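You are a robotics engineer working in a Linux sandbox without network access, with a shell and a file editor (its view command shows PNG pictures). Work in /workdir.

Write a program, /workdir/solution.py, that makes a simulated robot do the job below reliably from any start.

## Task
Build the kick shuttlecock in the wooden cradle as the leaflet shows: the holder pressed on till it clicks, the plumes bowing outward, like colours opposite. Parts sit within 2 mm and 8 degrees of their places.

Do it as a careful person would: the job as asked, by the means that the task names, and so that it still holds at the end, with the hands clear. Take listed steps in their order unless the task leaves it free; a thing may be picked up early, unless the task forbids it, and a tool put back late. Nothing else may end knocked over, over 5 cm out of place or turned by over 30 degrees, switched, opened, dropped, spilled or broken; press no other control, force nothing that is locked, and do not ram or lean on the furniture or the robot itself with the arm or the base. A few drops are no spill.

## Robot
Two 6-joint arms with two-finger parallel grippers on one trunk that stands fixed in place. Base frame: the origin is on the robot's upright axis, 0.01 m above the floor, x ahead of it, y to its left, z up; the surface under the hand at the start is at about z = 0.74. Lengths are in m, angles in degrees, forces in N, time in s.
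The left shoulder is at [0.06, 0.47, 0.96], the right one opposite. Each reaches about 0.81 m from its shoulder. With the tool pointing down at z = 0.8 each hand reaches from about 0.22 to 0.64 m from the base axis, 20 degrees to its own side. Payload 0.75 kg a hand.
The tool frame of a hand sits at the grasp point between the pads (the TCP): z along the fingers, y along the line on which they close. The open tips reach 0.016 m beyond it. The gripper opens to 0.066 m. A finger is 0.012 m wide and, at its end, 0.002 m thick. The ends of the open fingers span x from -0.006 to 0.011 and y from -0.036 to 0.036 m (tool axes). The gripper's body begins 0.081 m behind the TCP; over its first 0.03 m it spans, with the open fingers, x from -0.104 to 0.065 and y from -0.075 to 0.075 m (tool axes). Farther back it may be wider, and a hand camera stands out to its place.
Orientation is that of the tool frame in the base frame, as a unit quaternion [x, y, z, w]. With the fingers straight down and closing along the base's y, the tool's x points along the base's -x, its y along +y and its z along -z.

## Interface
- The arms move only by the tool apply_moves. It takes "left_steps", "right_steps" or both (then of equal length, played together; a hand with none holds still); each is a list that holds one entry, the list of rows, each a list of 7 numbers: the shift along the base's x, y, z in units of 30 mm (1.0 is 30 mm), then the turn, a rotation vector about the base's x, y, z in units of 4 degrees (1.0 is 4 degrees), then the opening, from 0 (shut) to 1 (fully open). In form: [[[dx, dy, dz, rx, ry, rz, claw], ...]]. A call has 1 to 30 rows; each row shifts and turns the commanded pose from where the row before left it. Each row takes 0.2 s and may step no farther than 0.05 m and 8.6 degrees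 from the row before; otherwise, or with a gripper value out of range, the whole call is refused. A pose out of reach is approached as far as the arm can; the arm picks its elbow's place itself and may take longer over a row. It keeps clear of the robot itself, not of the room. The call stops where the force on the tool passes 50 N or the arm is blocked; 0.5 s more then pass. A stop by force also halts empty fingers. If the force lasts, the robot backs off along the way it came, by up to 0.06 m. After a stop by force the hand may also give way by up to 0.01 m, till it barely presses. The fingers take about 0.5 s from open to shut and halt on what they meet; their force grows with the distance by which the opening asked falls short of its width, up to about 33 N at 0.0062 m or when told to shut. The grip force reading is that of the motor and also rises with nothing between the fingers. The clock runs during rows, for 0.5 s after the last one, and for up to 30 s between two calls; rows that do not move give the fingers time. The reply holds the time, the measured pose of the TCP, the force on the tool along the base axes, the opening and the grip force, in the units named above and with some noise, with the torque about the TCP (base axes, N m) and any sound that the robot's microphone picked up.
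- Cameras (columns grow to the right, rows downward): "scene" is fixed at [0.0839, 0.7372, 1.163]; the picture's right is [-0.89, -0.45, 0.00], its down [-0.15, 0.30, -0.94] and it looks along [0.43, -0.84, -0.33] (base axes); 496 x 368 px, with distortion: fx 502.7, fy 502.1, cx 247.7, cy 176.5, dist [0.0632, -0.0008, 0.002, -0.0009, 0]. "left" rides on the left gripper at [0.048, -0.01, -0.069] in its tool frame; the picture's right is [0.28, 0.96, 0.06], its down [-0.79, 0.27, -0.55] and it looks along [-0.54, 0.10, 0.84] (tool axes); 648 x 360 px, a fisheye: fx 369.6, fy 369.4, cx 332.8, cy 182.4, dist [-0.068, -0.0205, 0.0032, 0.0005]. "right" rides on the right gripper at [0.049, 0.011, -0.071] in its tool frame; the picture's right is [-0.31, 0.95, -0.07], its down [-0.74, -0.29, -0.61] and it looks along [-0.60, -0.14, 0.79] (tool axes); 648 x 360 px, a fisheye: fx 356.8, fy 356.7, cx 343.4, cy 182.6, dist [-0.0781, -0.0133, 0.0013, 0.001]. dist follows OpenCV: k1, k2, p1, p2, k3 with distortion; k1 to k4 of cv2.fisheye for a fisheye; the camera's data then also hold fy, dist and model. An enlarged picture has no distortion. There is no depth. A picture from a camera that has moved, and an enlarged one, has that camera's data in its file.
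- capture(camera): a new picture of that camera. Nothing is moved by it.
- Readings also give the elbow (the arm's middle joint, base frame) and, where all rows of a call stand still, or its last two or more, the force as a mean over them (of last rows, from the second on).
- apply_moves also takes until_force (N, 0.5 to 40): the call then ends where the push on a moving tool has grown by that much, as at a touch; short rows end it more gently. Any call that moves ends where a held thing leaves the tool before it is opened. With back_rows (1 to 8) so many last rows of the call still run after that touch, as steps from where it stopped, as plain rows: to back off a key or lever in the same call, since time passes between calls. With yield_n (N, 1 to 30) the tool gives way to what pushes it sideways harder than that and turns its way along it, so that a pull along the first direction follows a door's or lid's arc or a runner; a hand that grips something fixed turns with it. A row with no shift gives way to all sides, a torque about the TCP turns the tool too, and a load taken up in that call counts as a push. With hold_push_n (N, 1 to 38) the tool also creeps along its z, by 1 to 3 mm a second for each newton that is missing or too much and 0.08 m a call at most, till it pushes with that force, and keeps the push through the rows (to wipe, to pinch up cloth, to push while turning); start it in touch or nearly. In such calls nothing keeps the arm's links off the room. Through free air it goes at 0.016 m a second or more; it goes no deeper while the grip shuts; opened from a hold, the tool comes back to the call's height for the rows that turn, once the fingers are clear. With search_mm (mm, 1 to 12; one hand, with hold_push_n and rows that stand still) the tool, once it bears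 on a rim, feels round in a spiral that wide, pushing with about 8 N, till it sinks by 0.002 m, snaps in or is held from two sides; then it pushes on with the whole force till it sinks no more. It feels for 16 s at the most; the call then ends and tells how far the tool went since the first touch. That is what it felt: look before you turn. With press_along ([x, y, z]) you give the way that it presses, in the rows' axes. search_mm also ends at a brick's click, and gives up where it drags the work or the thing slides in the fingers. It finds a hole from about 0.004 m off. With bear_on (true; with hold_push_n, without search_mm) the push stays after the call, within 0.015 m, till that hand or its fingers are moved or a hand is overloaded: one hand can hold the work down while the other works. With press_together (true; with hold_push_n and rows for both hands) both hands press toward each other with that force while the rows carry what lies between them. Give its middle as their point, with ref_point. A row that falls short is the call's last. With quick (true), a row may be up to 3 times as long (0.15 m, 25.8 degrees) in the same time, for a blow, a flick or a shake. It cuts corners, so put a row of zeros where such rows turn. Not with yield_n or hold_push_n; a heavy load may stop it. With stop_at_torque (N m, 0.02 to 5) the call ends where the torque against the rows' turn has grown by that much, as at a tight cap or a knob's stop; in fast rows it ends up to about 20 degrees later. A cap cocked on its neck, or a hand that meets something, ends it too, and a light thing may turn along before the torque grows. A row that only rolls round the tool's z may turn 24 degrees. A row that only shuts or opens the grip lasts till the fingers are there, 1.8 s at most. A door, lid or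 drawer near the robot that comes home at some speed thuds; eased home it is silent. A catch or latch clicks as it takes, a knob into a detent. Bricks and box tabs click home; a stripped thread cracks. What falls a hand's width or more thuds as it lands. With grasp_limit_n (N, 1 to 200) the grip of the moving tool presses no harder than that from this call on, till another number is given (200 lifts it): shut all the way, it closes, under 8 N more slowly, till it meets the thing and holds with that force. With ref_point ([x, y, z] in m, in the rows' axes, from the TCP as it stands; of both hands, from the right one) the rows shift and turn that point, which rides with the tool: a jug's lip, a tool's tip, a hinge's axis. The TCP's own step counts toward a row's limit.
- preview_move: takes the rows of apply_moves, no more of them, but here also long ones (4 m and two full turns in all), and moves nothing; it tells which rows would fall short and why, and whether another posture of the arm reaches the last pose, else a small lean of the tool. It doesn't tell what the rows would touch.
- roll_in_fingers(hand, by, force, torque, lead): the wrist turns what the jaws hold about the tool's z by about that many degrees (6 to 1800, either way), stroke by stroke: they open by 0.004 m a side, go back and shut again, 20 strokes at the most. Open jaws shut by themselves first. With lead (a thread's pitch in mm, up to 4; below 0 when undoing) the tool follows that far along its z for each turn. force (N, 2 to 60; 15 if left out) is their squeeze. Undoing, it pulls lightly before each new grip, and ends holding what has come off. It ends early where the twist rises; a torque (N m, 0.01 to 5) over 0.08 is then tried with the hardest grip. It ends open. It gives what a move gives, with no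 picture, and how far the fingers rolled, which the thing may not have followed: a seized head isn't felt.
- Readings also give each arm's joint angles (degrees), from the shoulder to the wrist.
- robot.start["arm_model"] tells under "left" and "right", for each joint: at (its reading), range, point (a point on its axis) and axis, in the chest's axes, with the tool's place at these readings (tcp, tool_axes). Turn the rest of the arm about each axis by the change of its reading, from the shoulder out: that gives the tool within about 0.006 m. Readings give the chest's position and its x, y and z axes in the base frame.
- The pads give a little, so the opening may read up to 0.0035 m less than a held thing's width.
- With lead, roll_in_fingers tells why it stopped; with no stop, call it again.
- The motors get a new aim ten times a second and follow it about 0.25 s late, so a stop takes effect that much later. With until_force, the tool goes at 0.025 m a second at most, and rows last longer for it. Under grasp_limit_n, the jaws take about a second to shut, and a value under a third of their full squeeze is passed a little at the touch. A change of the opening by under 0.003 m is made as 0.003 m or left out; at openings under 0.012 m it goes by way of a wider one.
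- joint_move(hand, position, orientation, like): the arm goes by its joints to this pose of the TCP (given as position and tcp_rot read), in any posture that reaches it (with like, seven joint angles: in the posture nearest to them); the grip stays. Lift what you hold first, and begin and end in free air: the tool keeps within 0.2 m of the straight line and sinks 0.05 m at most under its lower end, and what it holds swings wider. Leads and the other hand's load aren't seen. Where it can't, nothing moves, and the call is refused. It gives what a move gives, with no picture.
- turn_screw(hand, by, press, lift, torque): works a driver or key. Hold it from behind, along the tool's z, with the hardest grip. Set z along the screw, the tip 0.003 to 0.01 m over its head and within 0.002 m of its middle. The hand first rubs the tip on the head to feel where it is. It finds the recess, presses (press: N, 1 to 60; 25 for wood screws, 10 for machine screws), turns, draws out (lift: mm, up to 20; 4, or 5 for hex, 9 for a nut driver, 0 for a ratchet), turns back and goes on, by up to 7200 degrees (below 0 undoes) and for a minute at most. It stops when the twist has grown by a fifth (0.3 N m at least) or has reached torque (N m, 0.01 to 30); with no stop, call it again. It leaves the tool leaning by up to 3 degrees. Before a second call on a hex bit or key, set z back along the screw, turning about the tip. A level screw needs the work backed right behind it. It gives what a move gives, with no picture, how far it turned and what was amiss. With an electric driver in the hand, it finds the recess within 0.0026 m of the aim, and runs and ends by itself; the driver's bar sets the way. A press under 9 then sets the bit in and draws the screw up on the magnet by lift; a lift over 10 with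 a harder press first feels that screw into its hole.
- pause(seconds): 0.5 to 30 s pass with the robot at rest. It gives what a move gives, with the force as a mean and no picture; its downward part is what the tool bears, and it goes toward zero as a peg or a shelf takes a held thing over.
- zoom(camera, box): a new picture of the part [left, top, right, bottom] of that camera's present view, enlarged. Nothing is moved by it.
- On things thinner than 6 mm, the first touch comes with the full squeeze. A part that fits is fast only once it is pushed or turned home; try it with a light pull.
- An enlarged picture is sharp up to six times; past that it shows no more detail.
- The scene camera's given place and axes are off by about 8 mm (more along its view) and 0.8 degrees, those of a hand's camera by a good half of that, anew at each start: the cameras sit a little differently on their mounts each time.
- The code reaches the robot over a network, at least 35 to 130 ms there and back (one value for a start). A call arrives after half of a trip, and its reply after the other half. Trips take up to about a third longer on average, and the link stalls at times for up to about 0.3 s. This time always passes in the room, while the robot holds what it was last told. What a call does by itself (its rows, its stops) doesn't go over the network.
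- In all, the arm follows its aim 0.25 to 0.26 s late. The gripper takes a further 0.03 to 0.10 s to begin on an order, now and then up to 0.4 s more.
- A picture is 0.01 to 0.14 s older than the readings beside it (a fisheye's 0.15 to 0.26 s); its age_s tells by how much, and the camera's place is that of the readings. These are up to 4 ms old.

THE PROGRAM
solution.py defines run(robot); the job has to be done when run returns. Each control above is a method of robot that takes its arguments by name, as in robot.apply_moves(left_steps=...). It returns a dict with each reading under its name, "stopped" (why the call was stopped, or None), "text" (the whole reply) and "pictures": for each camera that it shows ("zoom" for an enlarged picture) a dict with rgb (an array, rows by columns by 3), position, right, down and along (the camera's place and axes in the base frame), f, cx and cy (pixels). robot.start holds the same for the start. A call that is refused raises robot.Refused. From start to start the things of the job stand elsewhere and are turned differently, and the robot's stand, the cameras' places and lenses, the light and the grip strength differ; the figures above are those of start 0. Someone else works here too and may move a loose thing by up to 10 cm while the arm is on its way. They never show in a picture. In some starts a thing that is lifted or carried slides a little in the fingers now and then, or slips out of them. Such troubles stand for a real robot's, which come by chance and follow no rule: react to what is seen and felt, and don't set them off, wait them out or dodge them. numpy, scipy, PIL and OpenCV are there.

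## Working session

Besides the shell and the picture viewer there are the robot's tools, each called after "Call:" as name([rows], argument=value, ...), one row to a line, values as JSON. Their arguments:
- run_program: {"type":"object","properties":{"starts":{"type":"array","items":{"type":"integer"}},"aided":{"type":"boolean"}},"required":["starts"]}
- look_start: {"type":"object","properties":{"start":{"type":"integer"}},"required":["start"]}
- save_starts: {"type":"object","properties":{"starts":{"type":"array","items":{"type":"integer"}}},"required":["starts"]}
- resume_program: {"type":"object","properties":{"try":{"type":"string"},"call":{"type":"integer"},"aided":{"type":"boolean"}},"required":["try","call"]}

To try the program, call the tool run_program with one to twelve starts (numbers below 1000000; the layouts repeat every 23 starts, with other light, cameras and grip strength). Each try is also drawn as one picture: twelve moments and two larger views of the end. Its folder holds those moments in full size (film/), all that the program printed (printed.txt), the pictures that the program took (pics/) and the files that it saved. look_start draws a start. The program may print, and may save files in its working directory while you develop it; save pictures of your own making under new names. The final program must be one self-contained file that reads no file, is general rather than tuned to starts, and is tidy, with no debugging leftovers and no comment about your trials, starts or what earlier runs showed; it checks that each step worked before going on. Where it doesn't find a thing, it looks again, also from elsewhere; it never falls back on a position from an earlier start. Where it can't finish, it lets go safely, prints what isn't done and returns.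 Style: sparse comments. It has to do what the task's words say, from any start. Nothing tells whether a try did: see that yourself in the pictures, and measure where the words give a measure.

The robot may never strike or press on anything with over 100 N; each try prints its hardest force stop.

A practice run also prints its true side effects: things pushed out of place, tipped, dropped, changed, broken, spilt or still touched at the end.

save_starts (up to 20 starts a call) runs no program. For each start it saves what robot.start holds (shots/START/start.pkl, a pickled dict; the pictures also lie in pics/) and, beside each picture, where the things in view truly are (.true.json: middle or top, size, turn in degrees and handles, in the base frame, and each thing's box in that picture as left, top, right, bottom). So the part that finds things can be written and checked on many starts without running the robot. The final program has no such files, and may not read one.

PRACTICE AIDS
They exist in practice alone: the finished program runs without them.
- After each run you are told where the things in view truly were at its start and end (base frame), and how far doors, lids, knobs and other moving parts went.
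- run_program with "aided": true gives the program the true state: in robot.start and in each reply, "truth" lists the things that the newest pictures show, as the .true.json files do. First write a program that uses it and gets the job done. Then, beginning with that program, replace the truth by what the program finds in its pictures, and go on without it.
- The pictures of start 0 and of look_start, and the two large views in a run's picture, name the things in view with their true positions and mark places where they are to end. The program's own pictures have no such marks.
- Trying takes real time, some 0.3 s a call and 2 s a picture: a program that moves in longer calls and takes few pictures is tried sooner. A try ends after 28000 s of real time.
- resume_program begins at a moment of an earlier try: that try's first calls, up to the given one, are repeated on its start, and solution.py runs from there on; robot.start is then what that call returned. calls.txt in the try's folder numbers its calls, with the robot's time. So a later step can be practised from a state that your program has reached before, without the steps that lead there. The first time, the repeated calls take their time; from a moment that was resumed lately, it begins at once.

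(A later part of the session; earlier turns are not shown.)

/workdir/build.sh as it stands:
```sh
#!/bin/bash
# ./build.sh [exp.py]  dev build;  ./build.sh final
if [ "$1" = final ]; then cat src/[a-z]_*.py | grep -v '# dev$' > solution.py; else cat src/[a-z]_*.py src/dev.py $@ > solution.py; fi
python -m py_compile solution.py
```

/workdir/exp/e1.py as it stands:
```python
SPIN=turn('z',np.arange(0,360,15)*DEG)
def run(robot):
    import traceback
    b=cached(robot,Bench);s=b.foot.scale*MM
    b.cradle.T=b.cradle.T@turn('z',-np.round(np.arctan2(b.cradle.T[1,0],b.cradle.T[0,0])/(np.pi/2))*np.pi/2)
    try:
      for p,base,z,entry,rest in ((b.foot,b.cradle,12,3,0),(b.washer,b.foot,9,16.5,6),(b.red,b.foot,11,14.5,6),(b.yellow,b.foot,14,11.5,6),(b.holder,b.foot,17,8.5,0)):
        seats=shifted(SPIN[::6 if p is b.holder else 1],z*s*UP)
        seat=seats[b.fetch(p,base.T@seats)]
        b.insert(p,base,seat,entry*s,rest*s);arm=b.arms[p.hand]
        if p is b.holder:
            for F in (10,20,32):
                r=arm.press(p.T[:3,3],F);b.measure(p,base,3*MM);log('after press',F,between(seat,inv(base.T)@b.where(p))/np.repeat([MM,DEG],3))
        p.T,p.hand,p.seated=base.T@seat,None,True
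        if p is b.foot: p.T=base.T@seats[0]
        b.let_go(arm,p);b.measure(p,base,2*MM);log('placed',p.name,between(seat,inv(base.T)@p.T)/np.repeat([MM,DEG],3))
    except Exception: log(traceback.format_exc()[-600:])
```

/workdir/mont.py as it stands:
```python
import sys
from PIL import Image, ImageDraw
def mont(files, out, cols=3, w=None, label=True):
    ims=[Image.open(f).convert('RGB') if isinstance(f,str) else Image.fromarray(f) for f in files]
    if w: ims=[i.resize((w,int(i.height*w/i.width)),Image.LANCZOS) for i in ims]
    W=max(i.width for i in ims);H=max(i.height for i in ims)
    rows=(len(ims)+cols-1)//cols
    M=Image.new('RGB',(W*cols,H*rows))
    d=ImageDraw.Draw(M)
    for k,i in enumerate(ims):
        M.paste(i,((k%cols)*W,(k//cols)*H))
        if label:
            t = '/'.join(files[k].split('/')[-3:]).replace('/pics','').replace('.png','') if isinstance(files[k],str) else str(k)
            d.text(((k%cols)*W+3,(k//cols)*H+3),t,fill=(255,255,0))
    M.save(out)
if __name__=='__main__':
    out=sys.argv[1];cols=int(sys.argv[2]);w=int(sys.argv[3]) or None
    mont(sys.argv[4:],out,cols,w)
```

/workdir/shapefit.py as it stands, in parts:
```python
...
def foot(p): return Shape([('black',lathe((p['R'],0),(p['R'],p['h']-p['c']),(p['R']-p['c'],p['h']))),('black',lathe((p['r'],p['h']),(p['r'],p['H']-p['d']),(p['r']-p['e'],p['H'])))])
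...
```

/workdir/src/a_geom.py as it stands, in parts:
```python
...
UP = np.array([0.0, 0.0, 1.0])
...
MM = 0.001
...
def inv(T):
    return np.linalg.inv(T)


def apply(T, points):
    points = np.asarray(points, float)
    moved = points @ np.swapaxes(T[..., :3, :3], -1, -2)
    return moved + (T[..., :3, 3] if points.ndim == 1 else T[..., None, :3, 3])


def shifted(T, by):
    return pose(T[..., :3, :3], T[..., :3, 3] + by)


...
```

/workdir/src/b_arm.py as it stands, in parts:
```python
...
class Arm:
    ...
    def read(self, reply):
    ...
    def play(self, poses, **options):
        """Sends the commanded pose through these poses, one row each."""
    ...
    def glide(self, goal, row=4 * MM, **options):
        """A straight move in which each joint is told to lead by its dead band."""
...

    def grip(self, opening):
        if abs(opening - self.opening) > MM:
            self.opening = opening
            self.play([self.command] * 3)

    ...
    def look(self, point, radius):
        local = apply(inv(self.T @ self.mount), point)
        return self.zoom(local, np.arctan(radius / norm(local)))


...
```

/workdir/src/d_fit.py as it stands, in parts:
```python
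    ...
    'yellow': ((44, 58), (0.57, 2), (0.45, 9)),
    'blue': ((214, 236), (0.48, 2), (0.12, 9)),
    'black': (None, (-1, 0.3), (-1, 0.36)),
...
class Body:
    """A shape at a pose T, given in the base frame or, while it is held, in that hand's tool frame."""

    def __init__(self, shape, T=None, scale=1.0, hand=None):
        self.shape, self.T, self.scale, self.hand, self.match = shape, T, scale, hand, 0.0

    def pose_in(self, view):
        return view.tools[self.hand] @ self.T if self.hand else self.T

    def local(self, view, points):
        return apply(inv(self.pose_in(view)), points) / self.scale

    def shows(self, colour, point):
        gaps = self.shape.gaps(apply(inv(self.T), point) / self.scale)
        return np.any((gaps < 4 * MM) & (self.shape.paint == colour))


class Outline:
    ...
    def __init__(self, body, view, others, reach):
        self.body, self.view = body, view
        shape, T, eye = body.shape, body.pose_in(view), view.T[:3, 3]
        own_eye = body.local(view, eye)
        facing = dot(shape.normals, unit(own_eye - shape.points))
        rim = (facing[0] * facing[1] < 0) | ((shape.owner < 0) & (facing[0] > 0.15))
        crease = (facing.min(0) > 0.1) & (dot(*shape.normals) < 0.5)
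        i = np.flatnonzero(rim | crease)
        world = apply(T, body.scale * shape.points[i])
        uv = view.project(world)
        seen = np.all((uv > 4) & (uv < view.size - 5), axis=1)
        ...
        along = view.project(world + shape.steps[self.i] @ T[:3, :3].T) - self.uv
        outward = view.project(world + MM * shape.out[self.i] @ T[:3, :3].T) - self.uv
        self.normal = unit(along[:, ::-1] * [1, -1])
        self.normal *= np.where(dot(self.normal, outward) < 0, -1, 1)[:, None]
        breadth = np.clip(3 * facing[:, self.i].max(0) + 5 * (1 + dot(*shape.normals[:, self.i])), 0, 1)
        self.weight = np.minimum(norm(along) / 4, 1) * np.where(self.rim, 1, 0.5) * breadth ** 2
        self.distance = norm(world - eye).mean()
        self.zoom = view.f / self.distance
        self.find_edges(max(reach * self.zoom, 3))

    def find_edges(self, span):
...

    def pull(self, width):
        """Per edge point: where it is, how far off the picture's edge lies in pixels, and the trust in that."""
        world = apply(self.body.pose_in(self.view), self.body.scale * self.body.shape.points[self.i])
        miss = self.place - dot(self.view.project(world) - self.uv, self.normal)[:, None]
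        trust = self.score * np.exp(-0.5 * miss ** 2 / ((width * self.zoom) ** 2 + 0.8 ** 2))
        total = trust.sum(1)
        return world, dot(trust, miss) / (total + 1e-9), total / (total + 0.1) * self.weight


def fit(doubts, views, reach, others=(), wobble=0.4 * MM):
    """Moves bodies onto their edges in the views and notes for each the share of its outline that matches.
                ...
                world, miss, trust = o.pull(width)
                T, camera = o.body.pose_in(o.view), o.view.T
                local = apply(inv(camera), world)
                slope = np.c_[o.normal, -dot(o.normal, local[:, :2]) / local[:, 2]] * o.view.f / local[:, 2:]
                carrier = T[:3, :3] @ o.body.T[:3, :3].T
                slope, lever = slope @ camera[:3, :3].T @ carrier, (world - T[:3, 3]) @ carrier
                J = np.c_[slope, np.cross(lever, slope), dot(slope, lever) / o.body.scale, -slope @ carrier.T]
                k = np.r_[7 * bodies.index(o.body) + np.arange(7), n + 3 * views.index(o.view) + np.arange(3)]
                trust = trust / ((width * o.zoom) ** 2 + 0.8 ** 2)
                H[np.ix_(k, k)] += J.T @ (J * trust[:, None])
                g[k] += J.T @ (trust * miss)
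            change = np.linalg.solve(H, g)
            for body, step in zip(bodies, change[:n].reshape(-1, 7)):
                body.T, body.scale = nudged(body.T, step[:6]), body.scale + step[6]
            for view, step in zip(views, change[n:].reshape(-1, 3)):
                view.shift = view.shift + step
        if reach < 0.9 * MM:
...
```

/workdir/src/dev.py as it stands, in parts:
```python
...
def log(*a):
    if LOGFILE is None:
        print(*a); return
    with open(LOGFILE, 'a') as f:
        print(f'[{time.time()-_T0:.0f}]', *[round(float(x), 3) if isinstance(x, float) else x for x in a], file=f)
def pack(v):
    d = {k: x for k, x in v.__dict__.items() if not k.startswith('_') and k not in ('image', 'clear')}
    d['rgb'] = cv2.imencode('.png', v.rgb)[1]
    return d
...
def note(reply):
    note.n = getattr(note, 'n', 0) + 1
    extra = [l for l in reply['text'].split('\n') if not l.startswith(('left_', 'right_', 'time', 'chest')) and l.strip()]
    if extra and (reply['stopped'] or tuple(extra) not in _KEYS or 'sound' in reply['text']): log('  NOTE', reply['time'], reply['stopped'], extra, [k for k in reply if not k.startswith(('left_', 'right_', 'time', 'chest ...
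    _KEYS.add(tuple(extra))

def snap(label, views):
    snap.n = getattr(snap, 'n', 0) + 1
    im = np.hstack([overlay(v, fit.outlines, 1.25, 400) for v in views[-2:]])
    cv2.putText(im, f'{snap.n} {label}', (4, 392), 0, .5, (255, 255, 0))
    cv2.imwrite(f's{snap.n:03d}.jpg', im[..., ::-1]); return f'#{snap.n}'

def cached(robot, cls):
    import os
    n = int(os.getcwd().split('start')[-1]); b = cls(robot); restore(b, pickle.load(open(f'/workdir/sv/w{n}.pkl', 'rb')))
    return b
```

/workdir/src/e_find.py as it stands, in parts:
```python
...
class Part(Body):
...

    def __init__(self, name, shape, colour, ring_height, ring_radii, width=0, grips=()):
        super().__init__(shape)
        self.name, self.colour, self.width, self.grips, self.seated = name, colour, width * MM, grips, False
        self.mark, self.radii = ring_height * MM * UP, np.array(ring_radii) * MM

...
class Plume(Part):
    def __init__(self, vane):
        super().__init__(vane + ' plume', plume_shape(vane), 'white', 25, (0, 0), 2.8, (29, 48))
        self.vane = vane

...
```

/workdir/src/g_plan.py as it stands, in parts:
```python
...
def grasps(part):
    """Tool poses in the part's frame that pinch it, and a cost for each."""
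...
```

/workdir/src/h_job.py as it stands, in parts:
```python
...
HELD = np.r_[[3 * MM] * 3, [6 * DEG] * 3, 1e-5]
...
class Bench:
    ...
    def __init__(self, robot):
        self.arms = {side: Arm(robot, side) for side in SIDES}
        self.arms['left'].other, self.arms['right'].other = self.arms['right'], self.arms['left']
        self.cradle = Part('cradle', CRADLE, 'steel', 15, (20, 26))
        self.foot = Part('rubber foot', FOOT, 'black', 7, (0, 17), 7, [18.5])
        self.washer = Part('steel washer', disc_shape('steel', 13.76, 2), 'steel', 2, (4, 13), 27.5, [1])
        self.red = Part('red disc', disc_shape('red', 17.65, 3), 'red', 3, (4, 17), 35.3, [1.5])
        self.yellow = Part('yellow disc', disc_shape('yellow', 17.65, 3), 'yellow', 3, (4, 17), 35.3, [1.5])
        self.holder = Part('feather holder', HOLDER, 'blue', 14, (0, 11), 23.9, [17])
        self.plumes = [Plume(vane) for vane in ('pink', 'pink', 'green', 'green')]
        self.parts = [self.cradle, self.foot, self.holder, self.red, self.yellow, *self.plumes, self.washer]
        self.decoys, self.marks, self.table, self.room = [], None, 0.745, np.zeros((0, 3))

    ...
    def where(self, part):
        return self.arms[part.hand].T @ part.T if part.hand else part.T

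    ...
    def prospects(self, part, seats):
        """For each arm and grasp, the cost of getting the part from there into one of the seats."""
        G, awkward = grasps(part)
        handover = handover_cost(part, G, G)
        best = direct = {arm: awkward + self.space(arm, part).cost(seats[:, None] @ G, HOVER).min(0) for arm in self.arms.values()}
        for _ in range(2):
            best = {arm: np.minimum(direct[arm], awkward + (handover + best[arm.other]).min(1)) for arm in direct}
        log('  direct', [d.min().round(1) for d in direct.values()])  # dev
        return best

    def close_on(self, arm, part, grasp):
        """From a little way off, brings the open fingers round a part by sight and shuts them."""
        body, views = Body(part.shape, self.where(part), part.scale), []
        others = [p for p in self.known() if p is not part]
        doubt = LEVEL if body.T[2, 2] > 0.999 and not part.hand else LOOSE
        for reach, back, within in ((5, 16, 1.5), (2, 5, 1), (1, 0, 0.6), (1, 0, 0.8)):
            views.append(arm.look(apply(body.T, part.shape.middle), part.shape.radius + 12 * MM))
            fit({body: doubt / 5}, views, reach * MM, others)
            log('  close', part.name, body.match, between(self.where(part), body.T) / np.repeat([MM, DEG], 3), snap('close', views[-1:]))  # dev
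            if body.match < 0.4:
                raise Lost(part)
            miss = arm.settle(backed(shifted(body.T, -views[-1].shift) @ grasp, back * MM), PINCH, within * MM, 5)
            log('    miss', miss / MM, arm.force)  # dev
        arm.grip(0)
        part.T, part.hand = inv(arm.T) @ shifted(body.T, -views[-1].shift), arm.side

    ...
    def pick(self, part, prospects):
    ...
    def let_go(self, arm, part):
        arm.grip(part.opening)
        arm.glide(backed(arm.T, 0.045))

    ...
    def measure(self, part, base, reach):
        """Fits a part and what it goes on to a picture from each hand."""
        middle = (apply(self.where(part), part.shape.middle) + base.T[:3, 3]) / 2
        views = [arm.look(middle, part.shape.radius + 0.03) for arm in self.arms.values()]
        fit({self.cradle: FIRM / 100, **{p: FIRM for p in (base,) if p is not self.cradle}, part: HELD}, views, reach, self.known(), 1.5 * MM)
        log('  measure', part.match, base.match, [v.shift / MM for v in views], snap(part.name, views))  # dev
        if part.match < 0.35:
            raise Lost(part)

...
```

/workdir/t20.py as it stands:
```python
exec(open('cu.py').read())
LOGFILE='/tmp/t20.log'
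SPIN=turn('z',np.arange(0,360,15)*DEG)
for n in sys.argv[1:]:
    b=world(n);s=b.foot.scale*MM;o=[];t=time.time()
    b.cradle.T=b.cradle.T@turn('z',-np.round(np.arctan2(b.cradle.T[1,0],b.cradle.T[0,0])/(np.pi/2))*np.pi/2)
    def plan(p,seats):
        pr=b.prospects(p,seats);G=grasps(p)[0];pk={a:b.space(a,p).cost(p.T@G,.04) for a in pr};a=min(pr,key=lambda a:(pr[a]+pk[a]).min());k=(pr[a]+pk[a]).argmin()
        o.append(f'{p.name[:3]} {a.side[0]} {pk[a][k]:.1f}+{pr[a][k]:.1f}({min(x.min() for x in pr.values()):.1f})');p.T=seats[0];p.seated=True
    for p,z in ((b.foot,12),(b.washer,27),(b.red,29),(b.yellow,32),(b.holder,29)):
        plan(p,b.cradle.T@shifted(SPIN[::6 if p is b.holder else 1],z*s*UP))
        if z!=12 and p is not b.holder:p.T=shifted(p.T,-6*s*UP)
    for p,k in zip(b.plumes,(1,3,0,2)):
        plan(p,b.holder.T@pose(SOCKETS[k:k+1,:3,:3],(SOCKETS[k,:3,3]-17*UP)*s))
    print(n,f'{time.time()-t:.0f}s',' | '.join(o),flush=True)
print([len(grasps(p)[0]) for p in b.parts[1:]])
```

Call:
run_program(starts=[1,8])

```text
start 1: the program ran to its end; ended at 29 s after 20 calls; force stops 0; side effects: kick foot is still touched; picture: runs/025_start1/film.png
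truly, at the start (base frame, m): rubber foot middle [0.278, -0.188, 0.763], turned -87.0 degrees; steel washer middle [0.432, -0.006, 0.768], turned -91.0 degrees; red disc middle [0.363, 0.007, 0.769], turned -102.0 degrees; yellow disc middle [0.501, -0.018, 0.769], turned 68.0 degrees; pink plume middle [0.46, 0.074, 0.754], turned 66.0 degrees; green plume middle [0.496, -0.153, 0.763], turned 50.0 degrees; pink plume middle [0.339, -0.101, 0.754], turned -174.0 degrees; green plume middle [0.576, -0.126, 0.753], turned 94.0 degrees; feather holder middle [0.272, -0.021, 0.763], turned 48.0 degrees; feather block middle [0.43, -0.223, 0.761], turned -111.0 degrees; peg board middle [0.438, -0.007, 0.762], turned -100.0 degrees; tension disc middle [0.516, 0.15, 0.77], turned 55.0 degrees; tension buffer middle [0.574, 0.108, 0.764], turned 55.0 degrees; tension disc middle [0.554, 0.203, 0.77], turned 55.0 degrees; thread guide middle [0.636, 0.064, 0.789], turned 55.0 degrees; parts board middle [0.597, 0.132, 0.763], turned -125.0 degrees
truly, at the end (base frame, m): rubber foot middle [0.277, -0.189, 0.796], turned -87.0 degrees; steel washer middle [0.432, -0.006, 0.768], turned -91.0 degrees; red disc middle [0.363, 0.007, 0.769], turned -102.0 degrees; yellow disc middle [0.501, -0.018, 0.769], turned 68.0 degrees; pink plume middle [0.46, 0.074, 0.754], turned 66.0 degrees; green plume middle [0.496, -0.153, 0.763], turned 50.0 degrees; pink plume middle [0.339, -0.101, 0.754], turned -174.0 degrees; green plume middle [0.576, -0.126, 0.753], turned 94.0 degrees; feather holder middle [0.272, -0.021, 0.763], turned 48.0 degrees; feather block middle [0.43, -0.223, 0.761], turned -111.0 degrees; peg board middle [0.438, -0.007, 0.762], turned -100.0 degrees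; folded red t-shirt middle [0.465, -0.507, 0.781], turned -100.0 degrees; folded red t-shirt middle [0.469, -0.504, 0.76], turned -102.0 degrees; tension disc middle [0.516, 0.15, 0.77], turned 55.0 degrees; tension buffer middle [0.574, 0.108, 0.764], turned 55.0 degrees; thread guide middle [0.636, 0.064, 0.789], turned 55.0 degrees

start 8: the program ran to its end; ended at 37 s after 21 calls; force stops 0; side effects: kick foot is still touched; picture: runs/025_start8/film.png
truly, at the start (base frame, m): rubber foot middle [0.406, 0.32, 0.759], turned 67.0 degrees; steel washer middle [0.428, 0.228, 0.765], turned -50.0 degrees; red disc middle [0.494, 0.254, 0.766], turned 96.0 degrees; yellow disc middle [0.36, 0.202, 0.766], turned 117.0 degrees; pink plume middle [0.484, -0.082, 0.739], turned 75.0 degrees; green plume middle [0.322, -0.049, 0.747], turned 172.0 degrees; pink plume middle [0.631, 0.135, 0.751], turned 129.0 degrees; green plume middle [0.59, 0.089, 0.751], turned -77.0 degrees; feather holder middle [0.319, 0.085, 0.759], turned -37.0 degrees; feather block middle [0.508, 0.007, 0.776], turned -91.0 degrees; peg board middle [0.432, 0.23, 0.758], turned -69.0 degrees; tension disc middle [0.61, 0.373, 0.765], turned 126.0 degrees; folded red t-shirt middle [0.593, -0.279, 0.777], turned -90.0 degrees; tension disc middle [0.646, 0.323, 0.765], turned 126.0 degrees; folded red t-shirt middle [0.596, -0.275, 0.756], turned -93.0 degrees; brass pillar middle [0.664, 0.412, 0.769], turned 126.0 degrees
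truly, at the end (base frame, m): rubber foot middle [0.501, 0.126, 0.825], turned 14.0 degrees; steel washer middle [0.428, 0.228, 0.765], turned -50.0 degrees; red disc middle [0.494, 0.254, 0.766], turned 96.0 degrees; yellow disc middle [0.36, 0.202, 0.766], turned 117.0 degrees; pink plume middle [0.484, -0.082, 0.739], turned 75.0 degrees; green plume middle [0.322, -0.049, 0.747], turned 172.0 degrees; pink plume middle [0.631, 0.135, 0.751], turned 129.0 degrees; green plume middle [0.59, 0.089, 0.751], turned -77.0 degrees; feather holder middle [0.319, 0.085, 0.759], turned -37.0 degrees; feather block middle [0.508, 0.007, 0.776], turned -91.0 degrees; peg board middle [0.432, 0.23, 0.758], turned -69.0 degrees; tension disc middle [0.646, 0.323, 0.765], turned 126.0 degrees; tension disc middle [0.61, 0.373, 0.765], turned 126.0 degrees; folded red t-shirt middle [0.593, -0.279, 0.777], turned -90.0 degrees; folded red t-shirt middle [0.596, -0.275, 0.756], turned -93.0 degrees; tension buffer middle [0.7, 0.362, 0.76], turned 126.0 degrees
```

```bash
cd /workdir; cut -c1-260 runs/025_start1/log.txt runs/025_start8/log.txt; python mont.py v/a.png 4 0 runs/025_start1/s00[145].jpg runs/025_start8/s00[145].jpg; python mont.py v/b.png 1 0 runs/025_start8/s006.jpg;
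```

```text
[1]   direct [np.float64(1.0), np.float64(0.1)]
[1] pick rubber foot right 0.172 0.127 [-0. -0. -1.] [ 53.13  23.08 117.59  -2.43  39.86 -21.02]
[4]   NOTE 5.5 None ["left joints allow a turn about the tool's z of: [170.0, -170.0]"] ['stopped', 'text', "left joints allow a turn about the tool's z of", 'pictures']
[4]   NOTE 7.1 None ["right joints allow a turn about the tool's z of: [130.0, -210.0]"] ['stopped', 'text', "right joints allow a turn about the tool's z of", 'pictures']
[6]   NOTE 11.5 None ["right joints allow a turn about the tool's z of: [190.0, -150.0]"] ['stopped', 'text', "right joints allow a turn about the tool's z of", 'pictures']
[7]   close rubber foot 0.817 [-0.29  0.42 -0.31  0.02 -0.   -0.85] #1
[9]     miss [ 0.06 -0.63  0.04] [-3.3 -3.1  0.5]
[10]   close rubber foot 0.839 [-0.33  0.41 -0.26  0.06 -0.02 -0.83] #2
[11]     miss [-0.66  0.63  0.17] [-0.4 -2.3 -0.4]
[12]   close rubber foot 0.845 [-0.35  0.44 -0.32  0.12 -0.03 -0.82] #3
[14]     miss [-0.32 -0.05  0.03] [-0.6 -2.4  0.4]
[15]   close rubber foot 0.848 [-0.36  0.44 -0.32  0.17 -0.04 -0.84] #4
[15]     miss [-0.3  -0.12  0.14] [-0.6 -2.4  0.4]
[18]   hold rubber foot 0.205 4.2 [-1.04 -1.72  6.92  2.07 10.1   0.21] #5
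[18] Traceback (most recent call last):
  File "solution.py", line 1473, in run
    seat=seats[b.fetch(p,base.T@seats)]
               ~~~~~~~^^^^^^^^^^^^^^^^
  File "solution.py", line 1356, in fetch
    self.pick(part, prospects)
    ~~~~~~~~~^^^^^^^^^^^^^^^^^
  File "solution.py", line 1314, in pick
    self.check_hold(part)
    ~~~~~~~~~~~~~~~^^^^^^
  File "solution.py", line 1299, in check_hold
    raise Lost(part)
<run_path>.Lost: the rubber foot is not where it was

[1]   direct [np.float64(0.1), np.float64(57.8)]
[1] pick rubber foot left 0.247 0.137 [ 0.05  0.17 -0.98] [ 26.7   25.71 113.96  -9.24  42.53 112.29]
[3]   NOTE 5.4 None ["right joints allow a turn about the tool's z of: [170.0, -170.0]"] ['stopped', 'text', "right joints allow a turn about the tool's z of", 'pictures']
[4]   NOTE 7.0 None ["left joints allow a turn about the tool's z of: [190.0, -150.0]"] ['stopped', 'text', "left joints allow a turn about the tool's z of", 'pictures']
[6]   NOTE 11.6 None ["left joints allow a turn about the tool's z of: [280.0, -60.0]"] ['stopped', 'text', "left joints allow a turn about the tool's z of", 'pictures']
[7]   close rubber foot 0.818 [ 0.11 -0.74  0.07  0.02  0.02  0.56] #1
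[8]   NOTE 14.5 None ["left joints allow a turn about the tool's z of: [290.0, -60.0]"] ['stopped', 'text', "left joints allow a turn about the tool's z of", 'pictures']
[8]     miss [-0.18  1.02 -0.32] [ 0.5 -1.1  1.5]
[8]   close rubber foot 0.836 [ 0.   -0.71  0.11  0.05  0.05  0.31] #2
[9]     miss [0.02 0.21 0.06] [ 1.2 -0.3  2.8]
[10]   close rubber foot 0.846 [ 0.06 -0.67  0.15  0.06  0.09  1.  ] #3
[12]     miss [ 0.57 -0.6   0.23] [ 0.4 -0.2  1.9]
[12]   close rubber foot 0.852 [ 0.02 -0.65  0.14  0.07  0.12  1.  ] #4
[12]     miss [ 0.31 -0.61  0.14] [ 0.4 -0.2  1.9]
[16]   hold rubber foot 0.485 4.5 [-3.44  1.62 11.24 -5.87 -9.71 -6.35] #5
[16]   direct or taken 0.094 inf
[19]   NOTE 30.3 None ["left joints allow a turn about the tool's z of: [230.0, -110.0]"] ['stopped', 'text', "left joints allow a turn about the tool's z of", 'pictures']
[23]   NOTE 37.0 None ["right joints allow a turn about the tool's z of: [280.0, -60.0]"] ['stopped', 'text', "right joints allow a turn about the tool's z of", 'pictures']
[23] insert rubber foot left [35.18 44.93 61.67  7.22 68.3  56.6 ] [  36.19   47.77   61.28   43.4    48.99 -111.08]
[25]   measure 0.204 0.705 [array([ 0.3 ,  0.25, -0.23]), array([-0.18, -0.49,  0.05])] #6
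[25] Traceback (most recent call last):
  File "solution.py", line 1474, in run
    b.insert(p,base,seat,entry*s,rest*s);arm=b.arms[p.hand]
    ~~~~~~~~^^^^^^^^^^^^^^^^^^^^^^^^^^^^
  File "solution.py", line 1397, in insert
    self.measure(part, base, 5 * MM)
    ~~~~~~~~~~~~^^^^^^^^^^^^^^^^^^^^
  File "solution.py", line 1375, in measure
    raise Lost(part)
<run_path>.Lost: the rubber foot is not where it was
```

View /workdir/v/a.png

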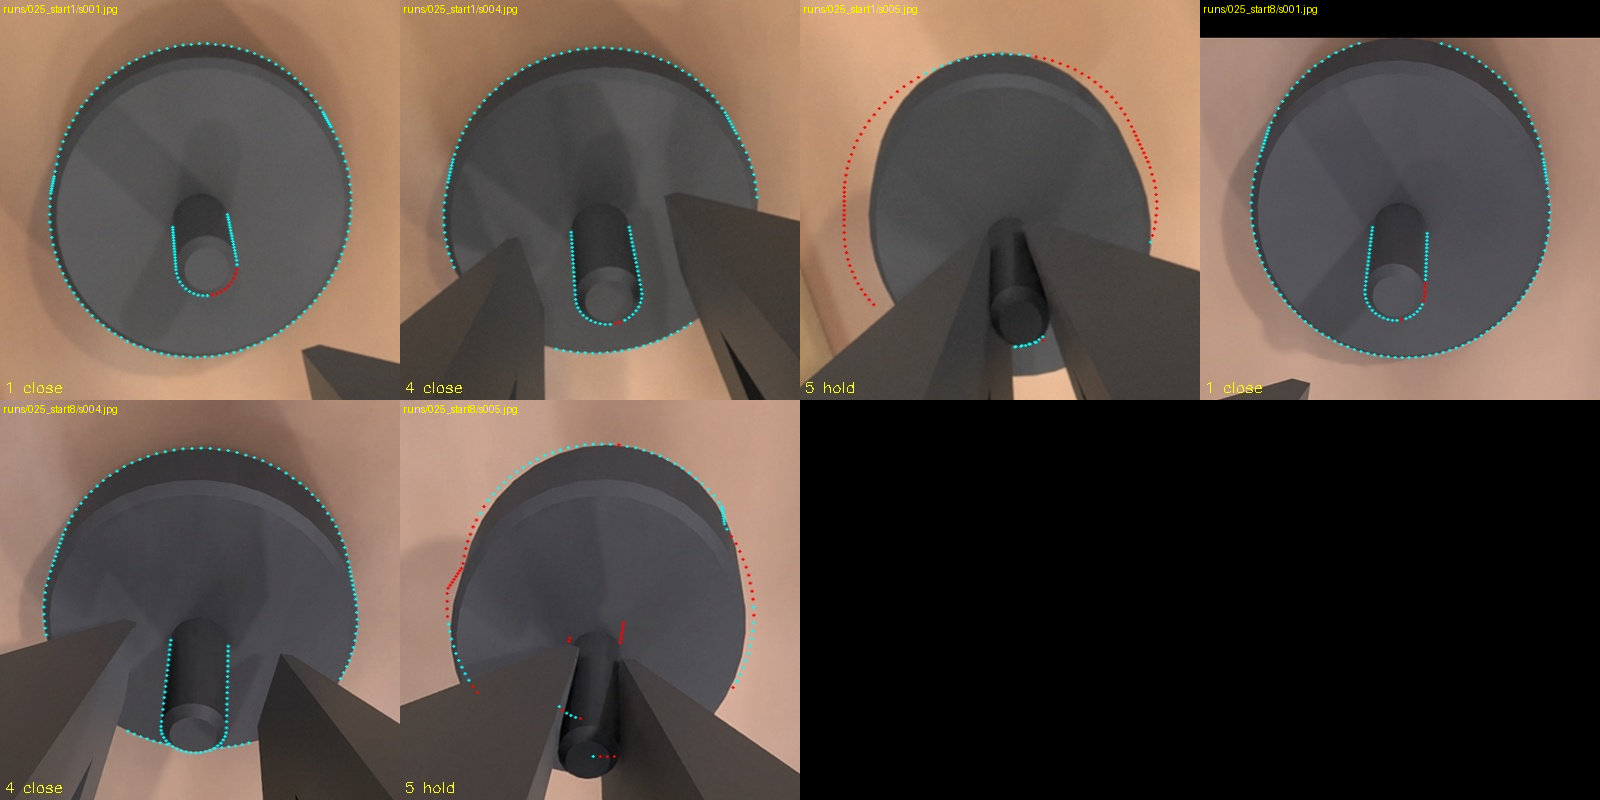

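View /workdir/v/b.png

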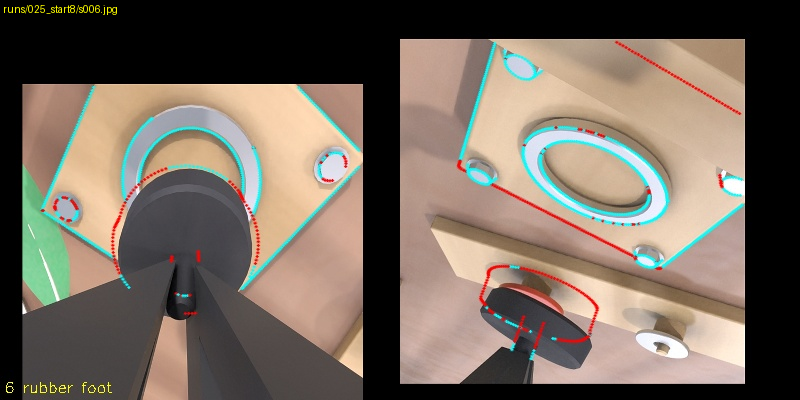

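```bash
cd /workdir; sed -i "s/('left_', 'right_', 'time', 'chest')/('left', 'right', 'time', 'chest')/g" src/dev.py; python - <<'E'
p='src/b_arm.py';s=open(p).read()
s=s.replace('''    def grip(self, opening):
        if abs(opening - self.opening) > MM:
            self.opening = opening
            self.play([self.command] * 3)''','''    def grip(self, opening, force=200):
        if abs(opening - self.opening) > MM or not opening:
            self.opening = opening
            self.play([self.command] * 3, grasp_limit_n=force)''')
open(p,'w').write(s)
p='src/e_find.py';s=open(p).read()
s=s.replace("width=0, grips=()):","width=0, grips=(), squeeze=5):").replace("self.grips, self.seated = name, colour, width * MM, grips, False","self.grips, self.squeeze = name, colour, width * MM, grips, squeeze\n        self.seated = False").replace("2.8, (29, 48))","2.8, (29, 48), 200)")
open(p,'w').write(s)
p='src/h_job.py';s=open(p).read()
s=s.replace("arm.grip(0)","arm.grip(0, part.squeeze)").replace("23.9, [17])","23.9, [17], 200)").replace("[d.min().round(1) for d in direct.values()]","np.array([d.min() for d in direct.values()])").replace("[v.shift / MM for v in views]","np.ravel([v.shift / MM for v in views]).round(1)")
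open(p,'w').write(s)
E
./build.sh exp/e1.py
```

```text
(no output)
```

Call:
run_program(starts=[1,8])

```text
start 1: the program ran to its end; ended at 31 s after 21 calls; force stops 0; side effects: kick foot is still touched; picture: runs/026_start1/film.png
truly, at the start (base frame, m): rubber foot middle [0.278, -0.188, 0.763], turned -87.0 degrees; steel washer middle [0.432, -0.006, 0.768], turned -91.0 degrees; red disc middle [0.363, 0.007, 0.769], turned -102.0 degrees; yellow disc middle [0.501, -0.018, 0.769], turned 68.0 degrees; pink plume middle [0.46, 0.074, 0.754], turned 66.0 degrees; green plume middle [0.496, -0.153, 0.763], turned 50.0 degrees; pink plume middle [0.339, -0.101, 0.754], turned -174.0 degrees; green plume middle [0.576, -0.126, 0.753], turned 94.0 degrees; feather holder middle [0.272, -0.021, 0.763], turned 48.0 degrees; feather block middle [0.43, -0.223, 0.761], turned -111.0 degrees; peg board middle [0.438, -0.007, 0.762], turned -100.0 degrees; tension disc middle [0.516, 0.15, 0.77], turned 55.0 degrees; tension buffer middle [0.574, 0.108, 0.764], turned 55.0 degrees; tension disc middle [0.554, 0.203, 0.77], turned 55.0 degrees; thread guide middle [0.636, 0.064, 0.789], turned 55.0 degrees; parts board middle [0.597, 0.132, 0.763], turned -125.0 degrees
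truly, at the end (base frame, m): rubber foot middle [0.278, -0.188, 0.797], turned -87.0 degrees; steel washer middle [0.432, -0.006, 0.768], turned -91.0 degrees; red disc middle [0.363, 0.007, 0.769], turned -102.0 degrees; yellow disc middle [0.501, -0.018, 0.769], turned 68.0 degrees; pink plume middle [0.46, 0.074, 0.754], turned 66.0 degrees; green plume middle [0.496, -0.153, 0.763], turned 50.0 degrees; pink plume middle [0.339, -0.101, 0.754], turned -174.0 degrees; green plume middle [0.576, -0.126, 0.753], turned 94.0 degrees; feather holder middle [0.272, -0.021, 0.763], turned 48.0 degrees; feather block middle [0.43, -0.223, 0.761], turned -111.0 degrees; peg board middle [0.438, -0.007, 0.762], turned -100.0 degrees; folded red t-shirt middle [0.465, -0.507, 0.781], turned -100.0 degrees; folded red t-shirt middle [0.469, -0.504, 0.76], turned -102.0 degrees; tension disc middle [0.516, 0.15, 0.77], turned 55.0 degrees; tension buffer middle [0.574, 0.108, 0.764], turned 55.0 degrees; thread guide middle [0.636, 0.064, 0.789], turned 55.0 degrees

start 8: the program ran to its end; ended at 23 s after 13 calls; force stops 0; side effects: kick foot is still touched; picture: runs/026_start8/film.png
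truly, at the start (base frame, m): rubber foot middle [0.406, 0.32, 0.759], turned 67.0 degrees; steel washer middle [0.428, 0.228, 0.765], turned -50.0 degrees; red disc middle [0.494, 0.254, 0.766], turned 96.0 degrees; yellow disc middle [0.36, 0.202, 0.766], turned 117.0 degrees; pink plume middle [0.484, -0.082, 0.739], turned 75.0 degrees; green plume middle [0.322, -0.049, 0.747], turned 172.0 degrees; pink plume middle [0.631, 0.135, 0.751], turned 129.0 degrees; green plume middle [0.59, 0.089, 0.751], turned -77.0 degrees; feather holder middle [0.319, 0.085, 0.759], turned -37.0 degrees; feather block middle [0.508, 0.007, 0.776], turned -91.0 degrees; peg board middle [0.432, 0.23, 0.758], turned -69.0 degrees; tension disc middle [0.61, 0.373, 0.765], turned 126.0 degrees; folded red t-shirt middle [0.593, -0.279, 0.777], turned -90.0 degrees; tension disc middle [0.646, 0.323, 0.765], turned 126.0 degrees; folded red t-shirt middle [0.596, -0.275, 0.756], turned -93.0 degrees; brass pillar middle [0.664, 0.412, 0.769], turned 126.0 degrees
truly, at the end (base frame, m): rubber foot middle [0.405, 0.321, 0.793], turned 68.0 degrees; steel washer middle [0.428, 0.228, 0.765], turned -50.0 degrees; red disc middle [0.494, 0.254, 0.766], turned 96.0 degrees; yellow disc middle [0.36, 0.202, 0.766], turned 117.0 degrees; pink plume middle [0.484, -0.082, 0.739], turned 75.0 degrees; green plume middle [0.322, -0.049, 0.747], turned 172.0 degrees; pink plume middle [0.631, 0.135, 0.751], turned 129.0 degrees; green plume middle [0.59, 0.089, 0.751], turned -77.0 degrees; feather holder middle [0.319, 0.085, 0.759], turned -37.0 degrees; peg board middle [0.432, 0.23, 0.758], turned -69.0 degrees; tension disc middle [0.61, 0.373, 0.765], turned 126.0 degrees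; tension disc middle [0.646, 0.323, 0.765], turned 126.0 degrees; brass pillar middle [0.664, 0.412, 0.769], turned 126.0 degrees; parts board middle [0.686, 0.39, 0.758], turned -54.0 degrees; tension buffer middle [0.7, 0.362, 0.76], turned 126.0 degrees; feather block middle [0.508, 0.007, 0.776], turned -91.0 degrees
```

```bash
cd /workdir; grep -hv "close\|miss\|direct" runs/026_start1/log.txt runs/026_start8/log.txt | cut -c1-200
```

```text
[1] pick rubber foot right 0.172 0.127 [-0. -0. -1.] [ 53.13  23.08 117.59  -2.43  39.86 -21.02]
[20]   hold rubber foot 0.265 5.3 [-0.99  0.3   6.86 -4.08  8.98 -7.91] #5
[20] Traceback (most recent call last):
  File "solution.py", line 1474, in run
    seat=seats[b.fetch(p,base.T@seats)]
               ~~~~~~~^^^^^^^^^^^^^^^^
  File "solution.py", line 1357, in fetch
    self.pick(part, prospects)
    ~~~~~~~~~^^^^^^^^^^^^^^^^^
  File "solution.py", line 1315, in pick
    self.check_hold(part)
    ~~~~~~~~~~~~~~~^^^^^^
  File "solution.py", line 1300, in check_hold
    raise Lost(part)
<run_path>.Lost: the rubber foot is not where it was

[1] pick rubber foot left 0.247 0.137 [ 0.05  0.17 -0.98] [ 26.7   25.71 113.96  -9.24  42.53 112.29]
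[15]   hold rubber foot 0.385 6.0 [-0.13 -0.89  3.36  1.2   6.43  0.76] #5
[15] Traceback (most recent call last):
  File "solution.py", line 1474, in run
    seat=seats[b.fetch(p,base.T@seats)]
               ~~~~~~~^^^^^^^^^^^^^^^^
  File "solution.py", line 1357, in fetch
    self.pick(part, prospects)
    ~~~~~~~~~^^^^^^^^^^^^^^^^^
  File "solution.py", line 1315, in pick
    self.check_hold(part)
    ~~~~~~~~~~~~~~~^^^^^^
  File "solution.py", line 1300, in check_hold
    raise Lost(part)
<run_path>.Lost: the rubber foot is not where it was
```

```bash
cd /workdir; python mont.py v/a.png 4 0 runs/026_start1/s00[45].jpg runs/026_start8/s00[45].jpg
```

```text
(no output)
```

View /workdir/v/a.png

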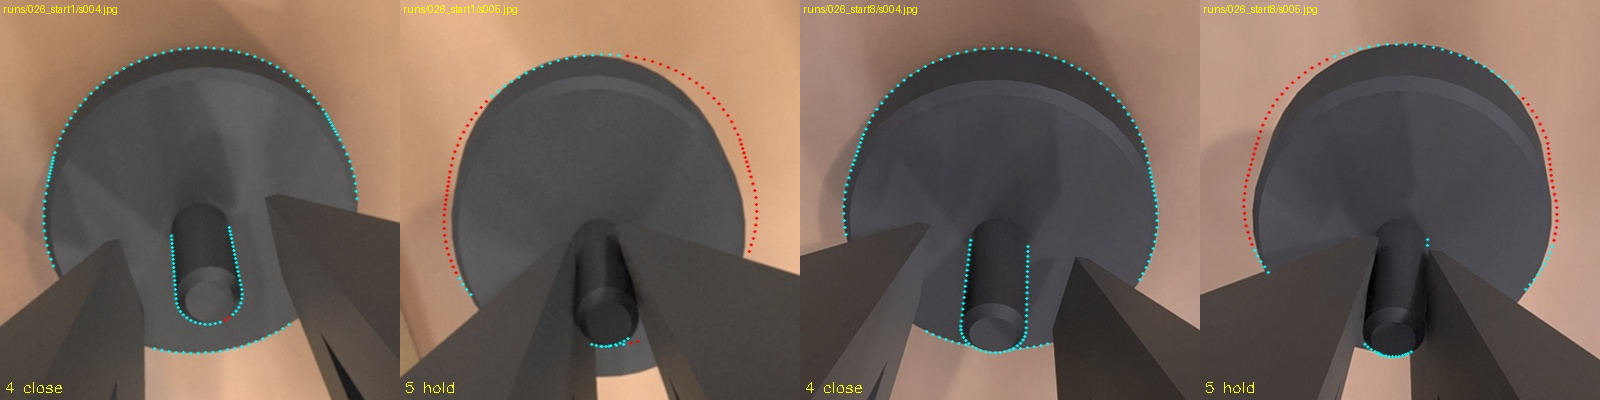

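```bash
cd /workdir; cat > exp/e2.py <<'E'
def run(robot):
    import traceback
    b=cached(robot,Bench);s=b.foot.scale*MM;D=[]
    b.check_hold=lambda p:0
    for p in (b.foot,b.red,b.yellow,b.holder):
        p.squeeze=1;T0=p.T
        b.pick(p,{a:grasps(p)[1] for a in b.arms.values()});arm=b.arms[p.hand];Th=p.T
        for F in (1,2,5,10)+(200,)*(p in (b.holder,b.foot)):
            if F>1: arm.grip(0,F)
            v=arm.look(apply(b.where(p),p.shape.middle),.035);p.T=Th;fit({p:HELD/10},[v],2*MM,wobble=1e-5);log(p.name,F,arm.gap/MM,p.match,snap(f'{F}N',[v]));D.append((p.name,F,Th,arm.side,pack(v)))
        arm.glide(shifted(T0@inv(Th),1.5*MM*UP));b.let_go(arm,p);p.T,p.hand=T0,None
    pickle.dump(D,open('D.pkl','wb'))
E
./build.sh exp/e2.py
```

```text
(no output)
```

Call:
run_program(starts=[8])

```text
start 8: the program ran to its end; ended at 123 s after 99 calls; force stops 0; side effects: none; picture: runs/027_start8/film.png
truly, at the start (base frame, m): rubber foot middle [0.406, 0.32, 0.759], turned 67.0 degrees; steel washer middle [0.428, 0.228, 0.765], turned -50.0 degrees; red disc middle [0.494, 0.254, 0.766], turned 96.0 degrees; yellow disc middle [0.36, 0.202, 0.766], turned 117.0 degrees; pink plume middle [0.484, -0.082, 0.739], turned 75.0 degrees; green plume middle [0.322, -0.049, 0.747], turned 172.0 degrees; pink plume middle [0.631, 0.135, 0.751], turned 129.0 degrees; green plume middle [0.59, 0.089, 0.751], turned -77.0 degrees; feather holder middle [0.319, 0.085, 0.759], turned -37.0 degrees; feather block middle [0.508, 0.007, 0.776], turned -91.0 degrees; peg board middle [0.432, 0.23, 0.758], turned -69.0 degrees; tension disc middle [0.61, 0.373, 0.765], turned 126.0 degrees; folded red t-shirt middle [0.593, -0.279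, 0.777], turned -90.0 degrees; tension disc middle [0.646, 0.323, 0.765], turned 126.0 degrees; folded red t-shirt middle [0.596, -0.275, 0.756], turned -93.0 degrees; brass pillar middle [0.664, 0.412, 0.769], turned 126.0 degrees
truly, at the end (base frame, m): rubber foot middle [0.405, 0.32, 0.759], turned 66.0 degrees; steel washer middle [0.427, 0.228, 0.765], turned -50.0 degrees; red disc middle [0.494, 0.253, 0.766], turned 93.0 degrees; yellow disc middle [0.359, 0.202, 0.766], turned 118.0 degrees; pink plume middle [0.484, -0.082, 0.739], turned 75.0 degrees; green plume middle [0.322, -0.049, 0.747], turned 172.0 degrees; pink plume middle [0.631, 0.135, 0.751], turned 129.0 degrees; green plume middle [0.59, 0.089, 0.751], turned -77.0 degrees; feather holder middle [0.32, 0.087, 0.759], turned -37.0 degrees; peg board middle [0.432, 0.23, 0.758], turned -69.0 degrees; feather block middle [0.508, 0.007, 0.776], turned -91.0 degrees; tension disc middle [0.646, 0.323, 0.765], turned 126.0 degrees; tension disc middle [0.61, 0.373, 0.765], turned 126.0 degrees; folded red t-shirt middle [0.593, -0.279, 0.777], turned -90.0 degrees
```

```bash
cd /workdir; grep -hv "close\|miss\|direct" runs/027_start8/log.txt | cut -c1-200; python mont.py v/a.png 6 300 $(grep -v close runs/027_start8/log.txt | grep -o '#[0-9]*' | tr -d '#' | xargs printf 'runs/027_start8/s%03d.jpg ')
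```

```text
[0] pick rubber foot left 0.029 0.018 [-0.15  0.09 -0.98] [ 22.44  30.23 105.43   3.64  53.41  -6.75]
[13] rubber foot 1 6.5 0.696 #5
[15] rubber foot 2 6.5 0.701 #6
[16] rubber foot 5 5.7 0.516 #7
[18] rubber foot 10 5.5 0.512 #8
[19] rubber foot 200 4.5 0.313 #9
[24] pick red disc left 0.174 0.0 [-0.   -0.01 -1.  ] [24.46 39.67 85.63  5.65 53.67 12.92]
[38] red disc 1 35.0 0.82 #14
[40] red disc 2 35.0 0.817 #15
[42] red disc 5 35.0 0.818 #16
[44] red disc 10 34.5 0.817 #17
[50] pick yellow disc left 0.176 0.0 [-0. -0. -1.] [ 40.05  27.88 108.65   5.42  42.34   9.46]
[63] yellow disc 1 36.0 0.798 #22
[65] yellow disc 2 36.0 0.798 #23
[67] yellow disc 5 35.5 0.79 #24
[69] yellow disc 10 35.5 0.796 #25
[74] pick feather holder left 0.019 0.0 [-0. -0. -1.] [54.59 36.81 91.66  5.13 50.55  3.5 ]
[85] feather holder 1 24.0 0.648 #30
[87] feather holder 2 24.0 0.651 #31
[88] feather holder 5 24.0 0.65 #32
[90] feather holder 10 23.5 0.662 #33
[91] feather holder 200 23.0 0.647 #34
```

View /workdir/v/a.png

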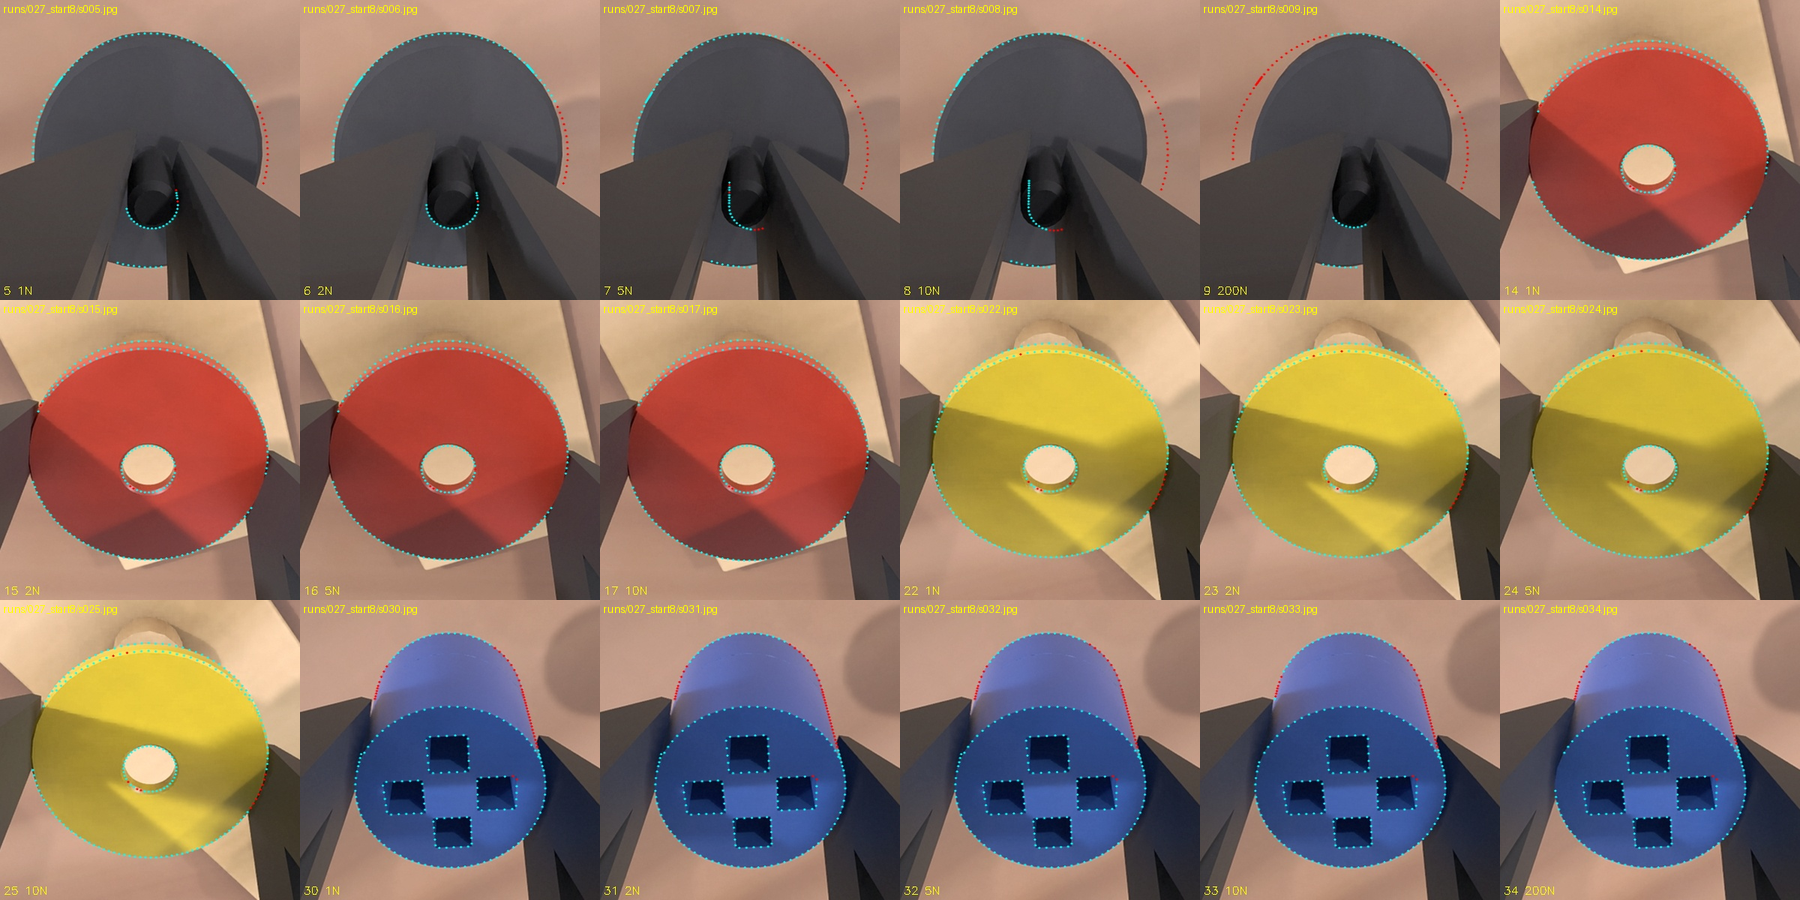

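```bash
cd /workdir; python - <<'E'
p='src/d_fit.py';s=open(p).read()
s=s.replace('''in that hand's tool frame."""
''','''in that hand's tool frame."""
    squash = 0
''')
s=s.replace("""        trust = self.score * np.exp(-0.5 * miss ** 2 / ((width * self.zoom) ** 2 + 0.8 ** 2))
""","""        trust = self.score * np.exp(-0.5 * miss ** 2 / self.variance(width))
""")
s=s.replace("trust = trust / ((width * o.zoom) ** 2 + 0.8 ** 2)","trust = trust / o.variance(width)")
s=s.replace('''    def pull(self, width):''','''    def variance(self, width):
        return ((width + self.squash) * self.zoom) ** 2 + 0.8 ** 2

    def pull(self, width):''')
s=s.replace("self.body, self.view = body, view\n","self.body, self.view, self.squash = body, view, body.squash if body.hand else 0\n")
s=s.replace("self.find_edges(max(reach * self.zoom, 3))","self.find_edges(max((reach + self.squash) * self.zoom, 3))")
s=s.replace("'blue': ((214, 236), (0.48, 2)","'blue': ((214, 246), (0.42, 2)")
open(p,'w').write(s)
p='src/h_job.py';s=open(p).read()
s=s.replace("7, [18.5])\n","7, [18.5], 2)\n        self.foot.squash = 0.8 * MM\n")
open(p,'w').write(s)
p='src/e_find.py';s=open(p).read()
s=s.replace("squeeze=5)","squeeze=7)")
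open(p,'w').write(s)
E
./build.sh exp/e1.py
```

```text
(no output)
```

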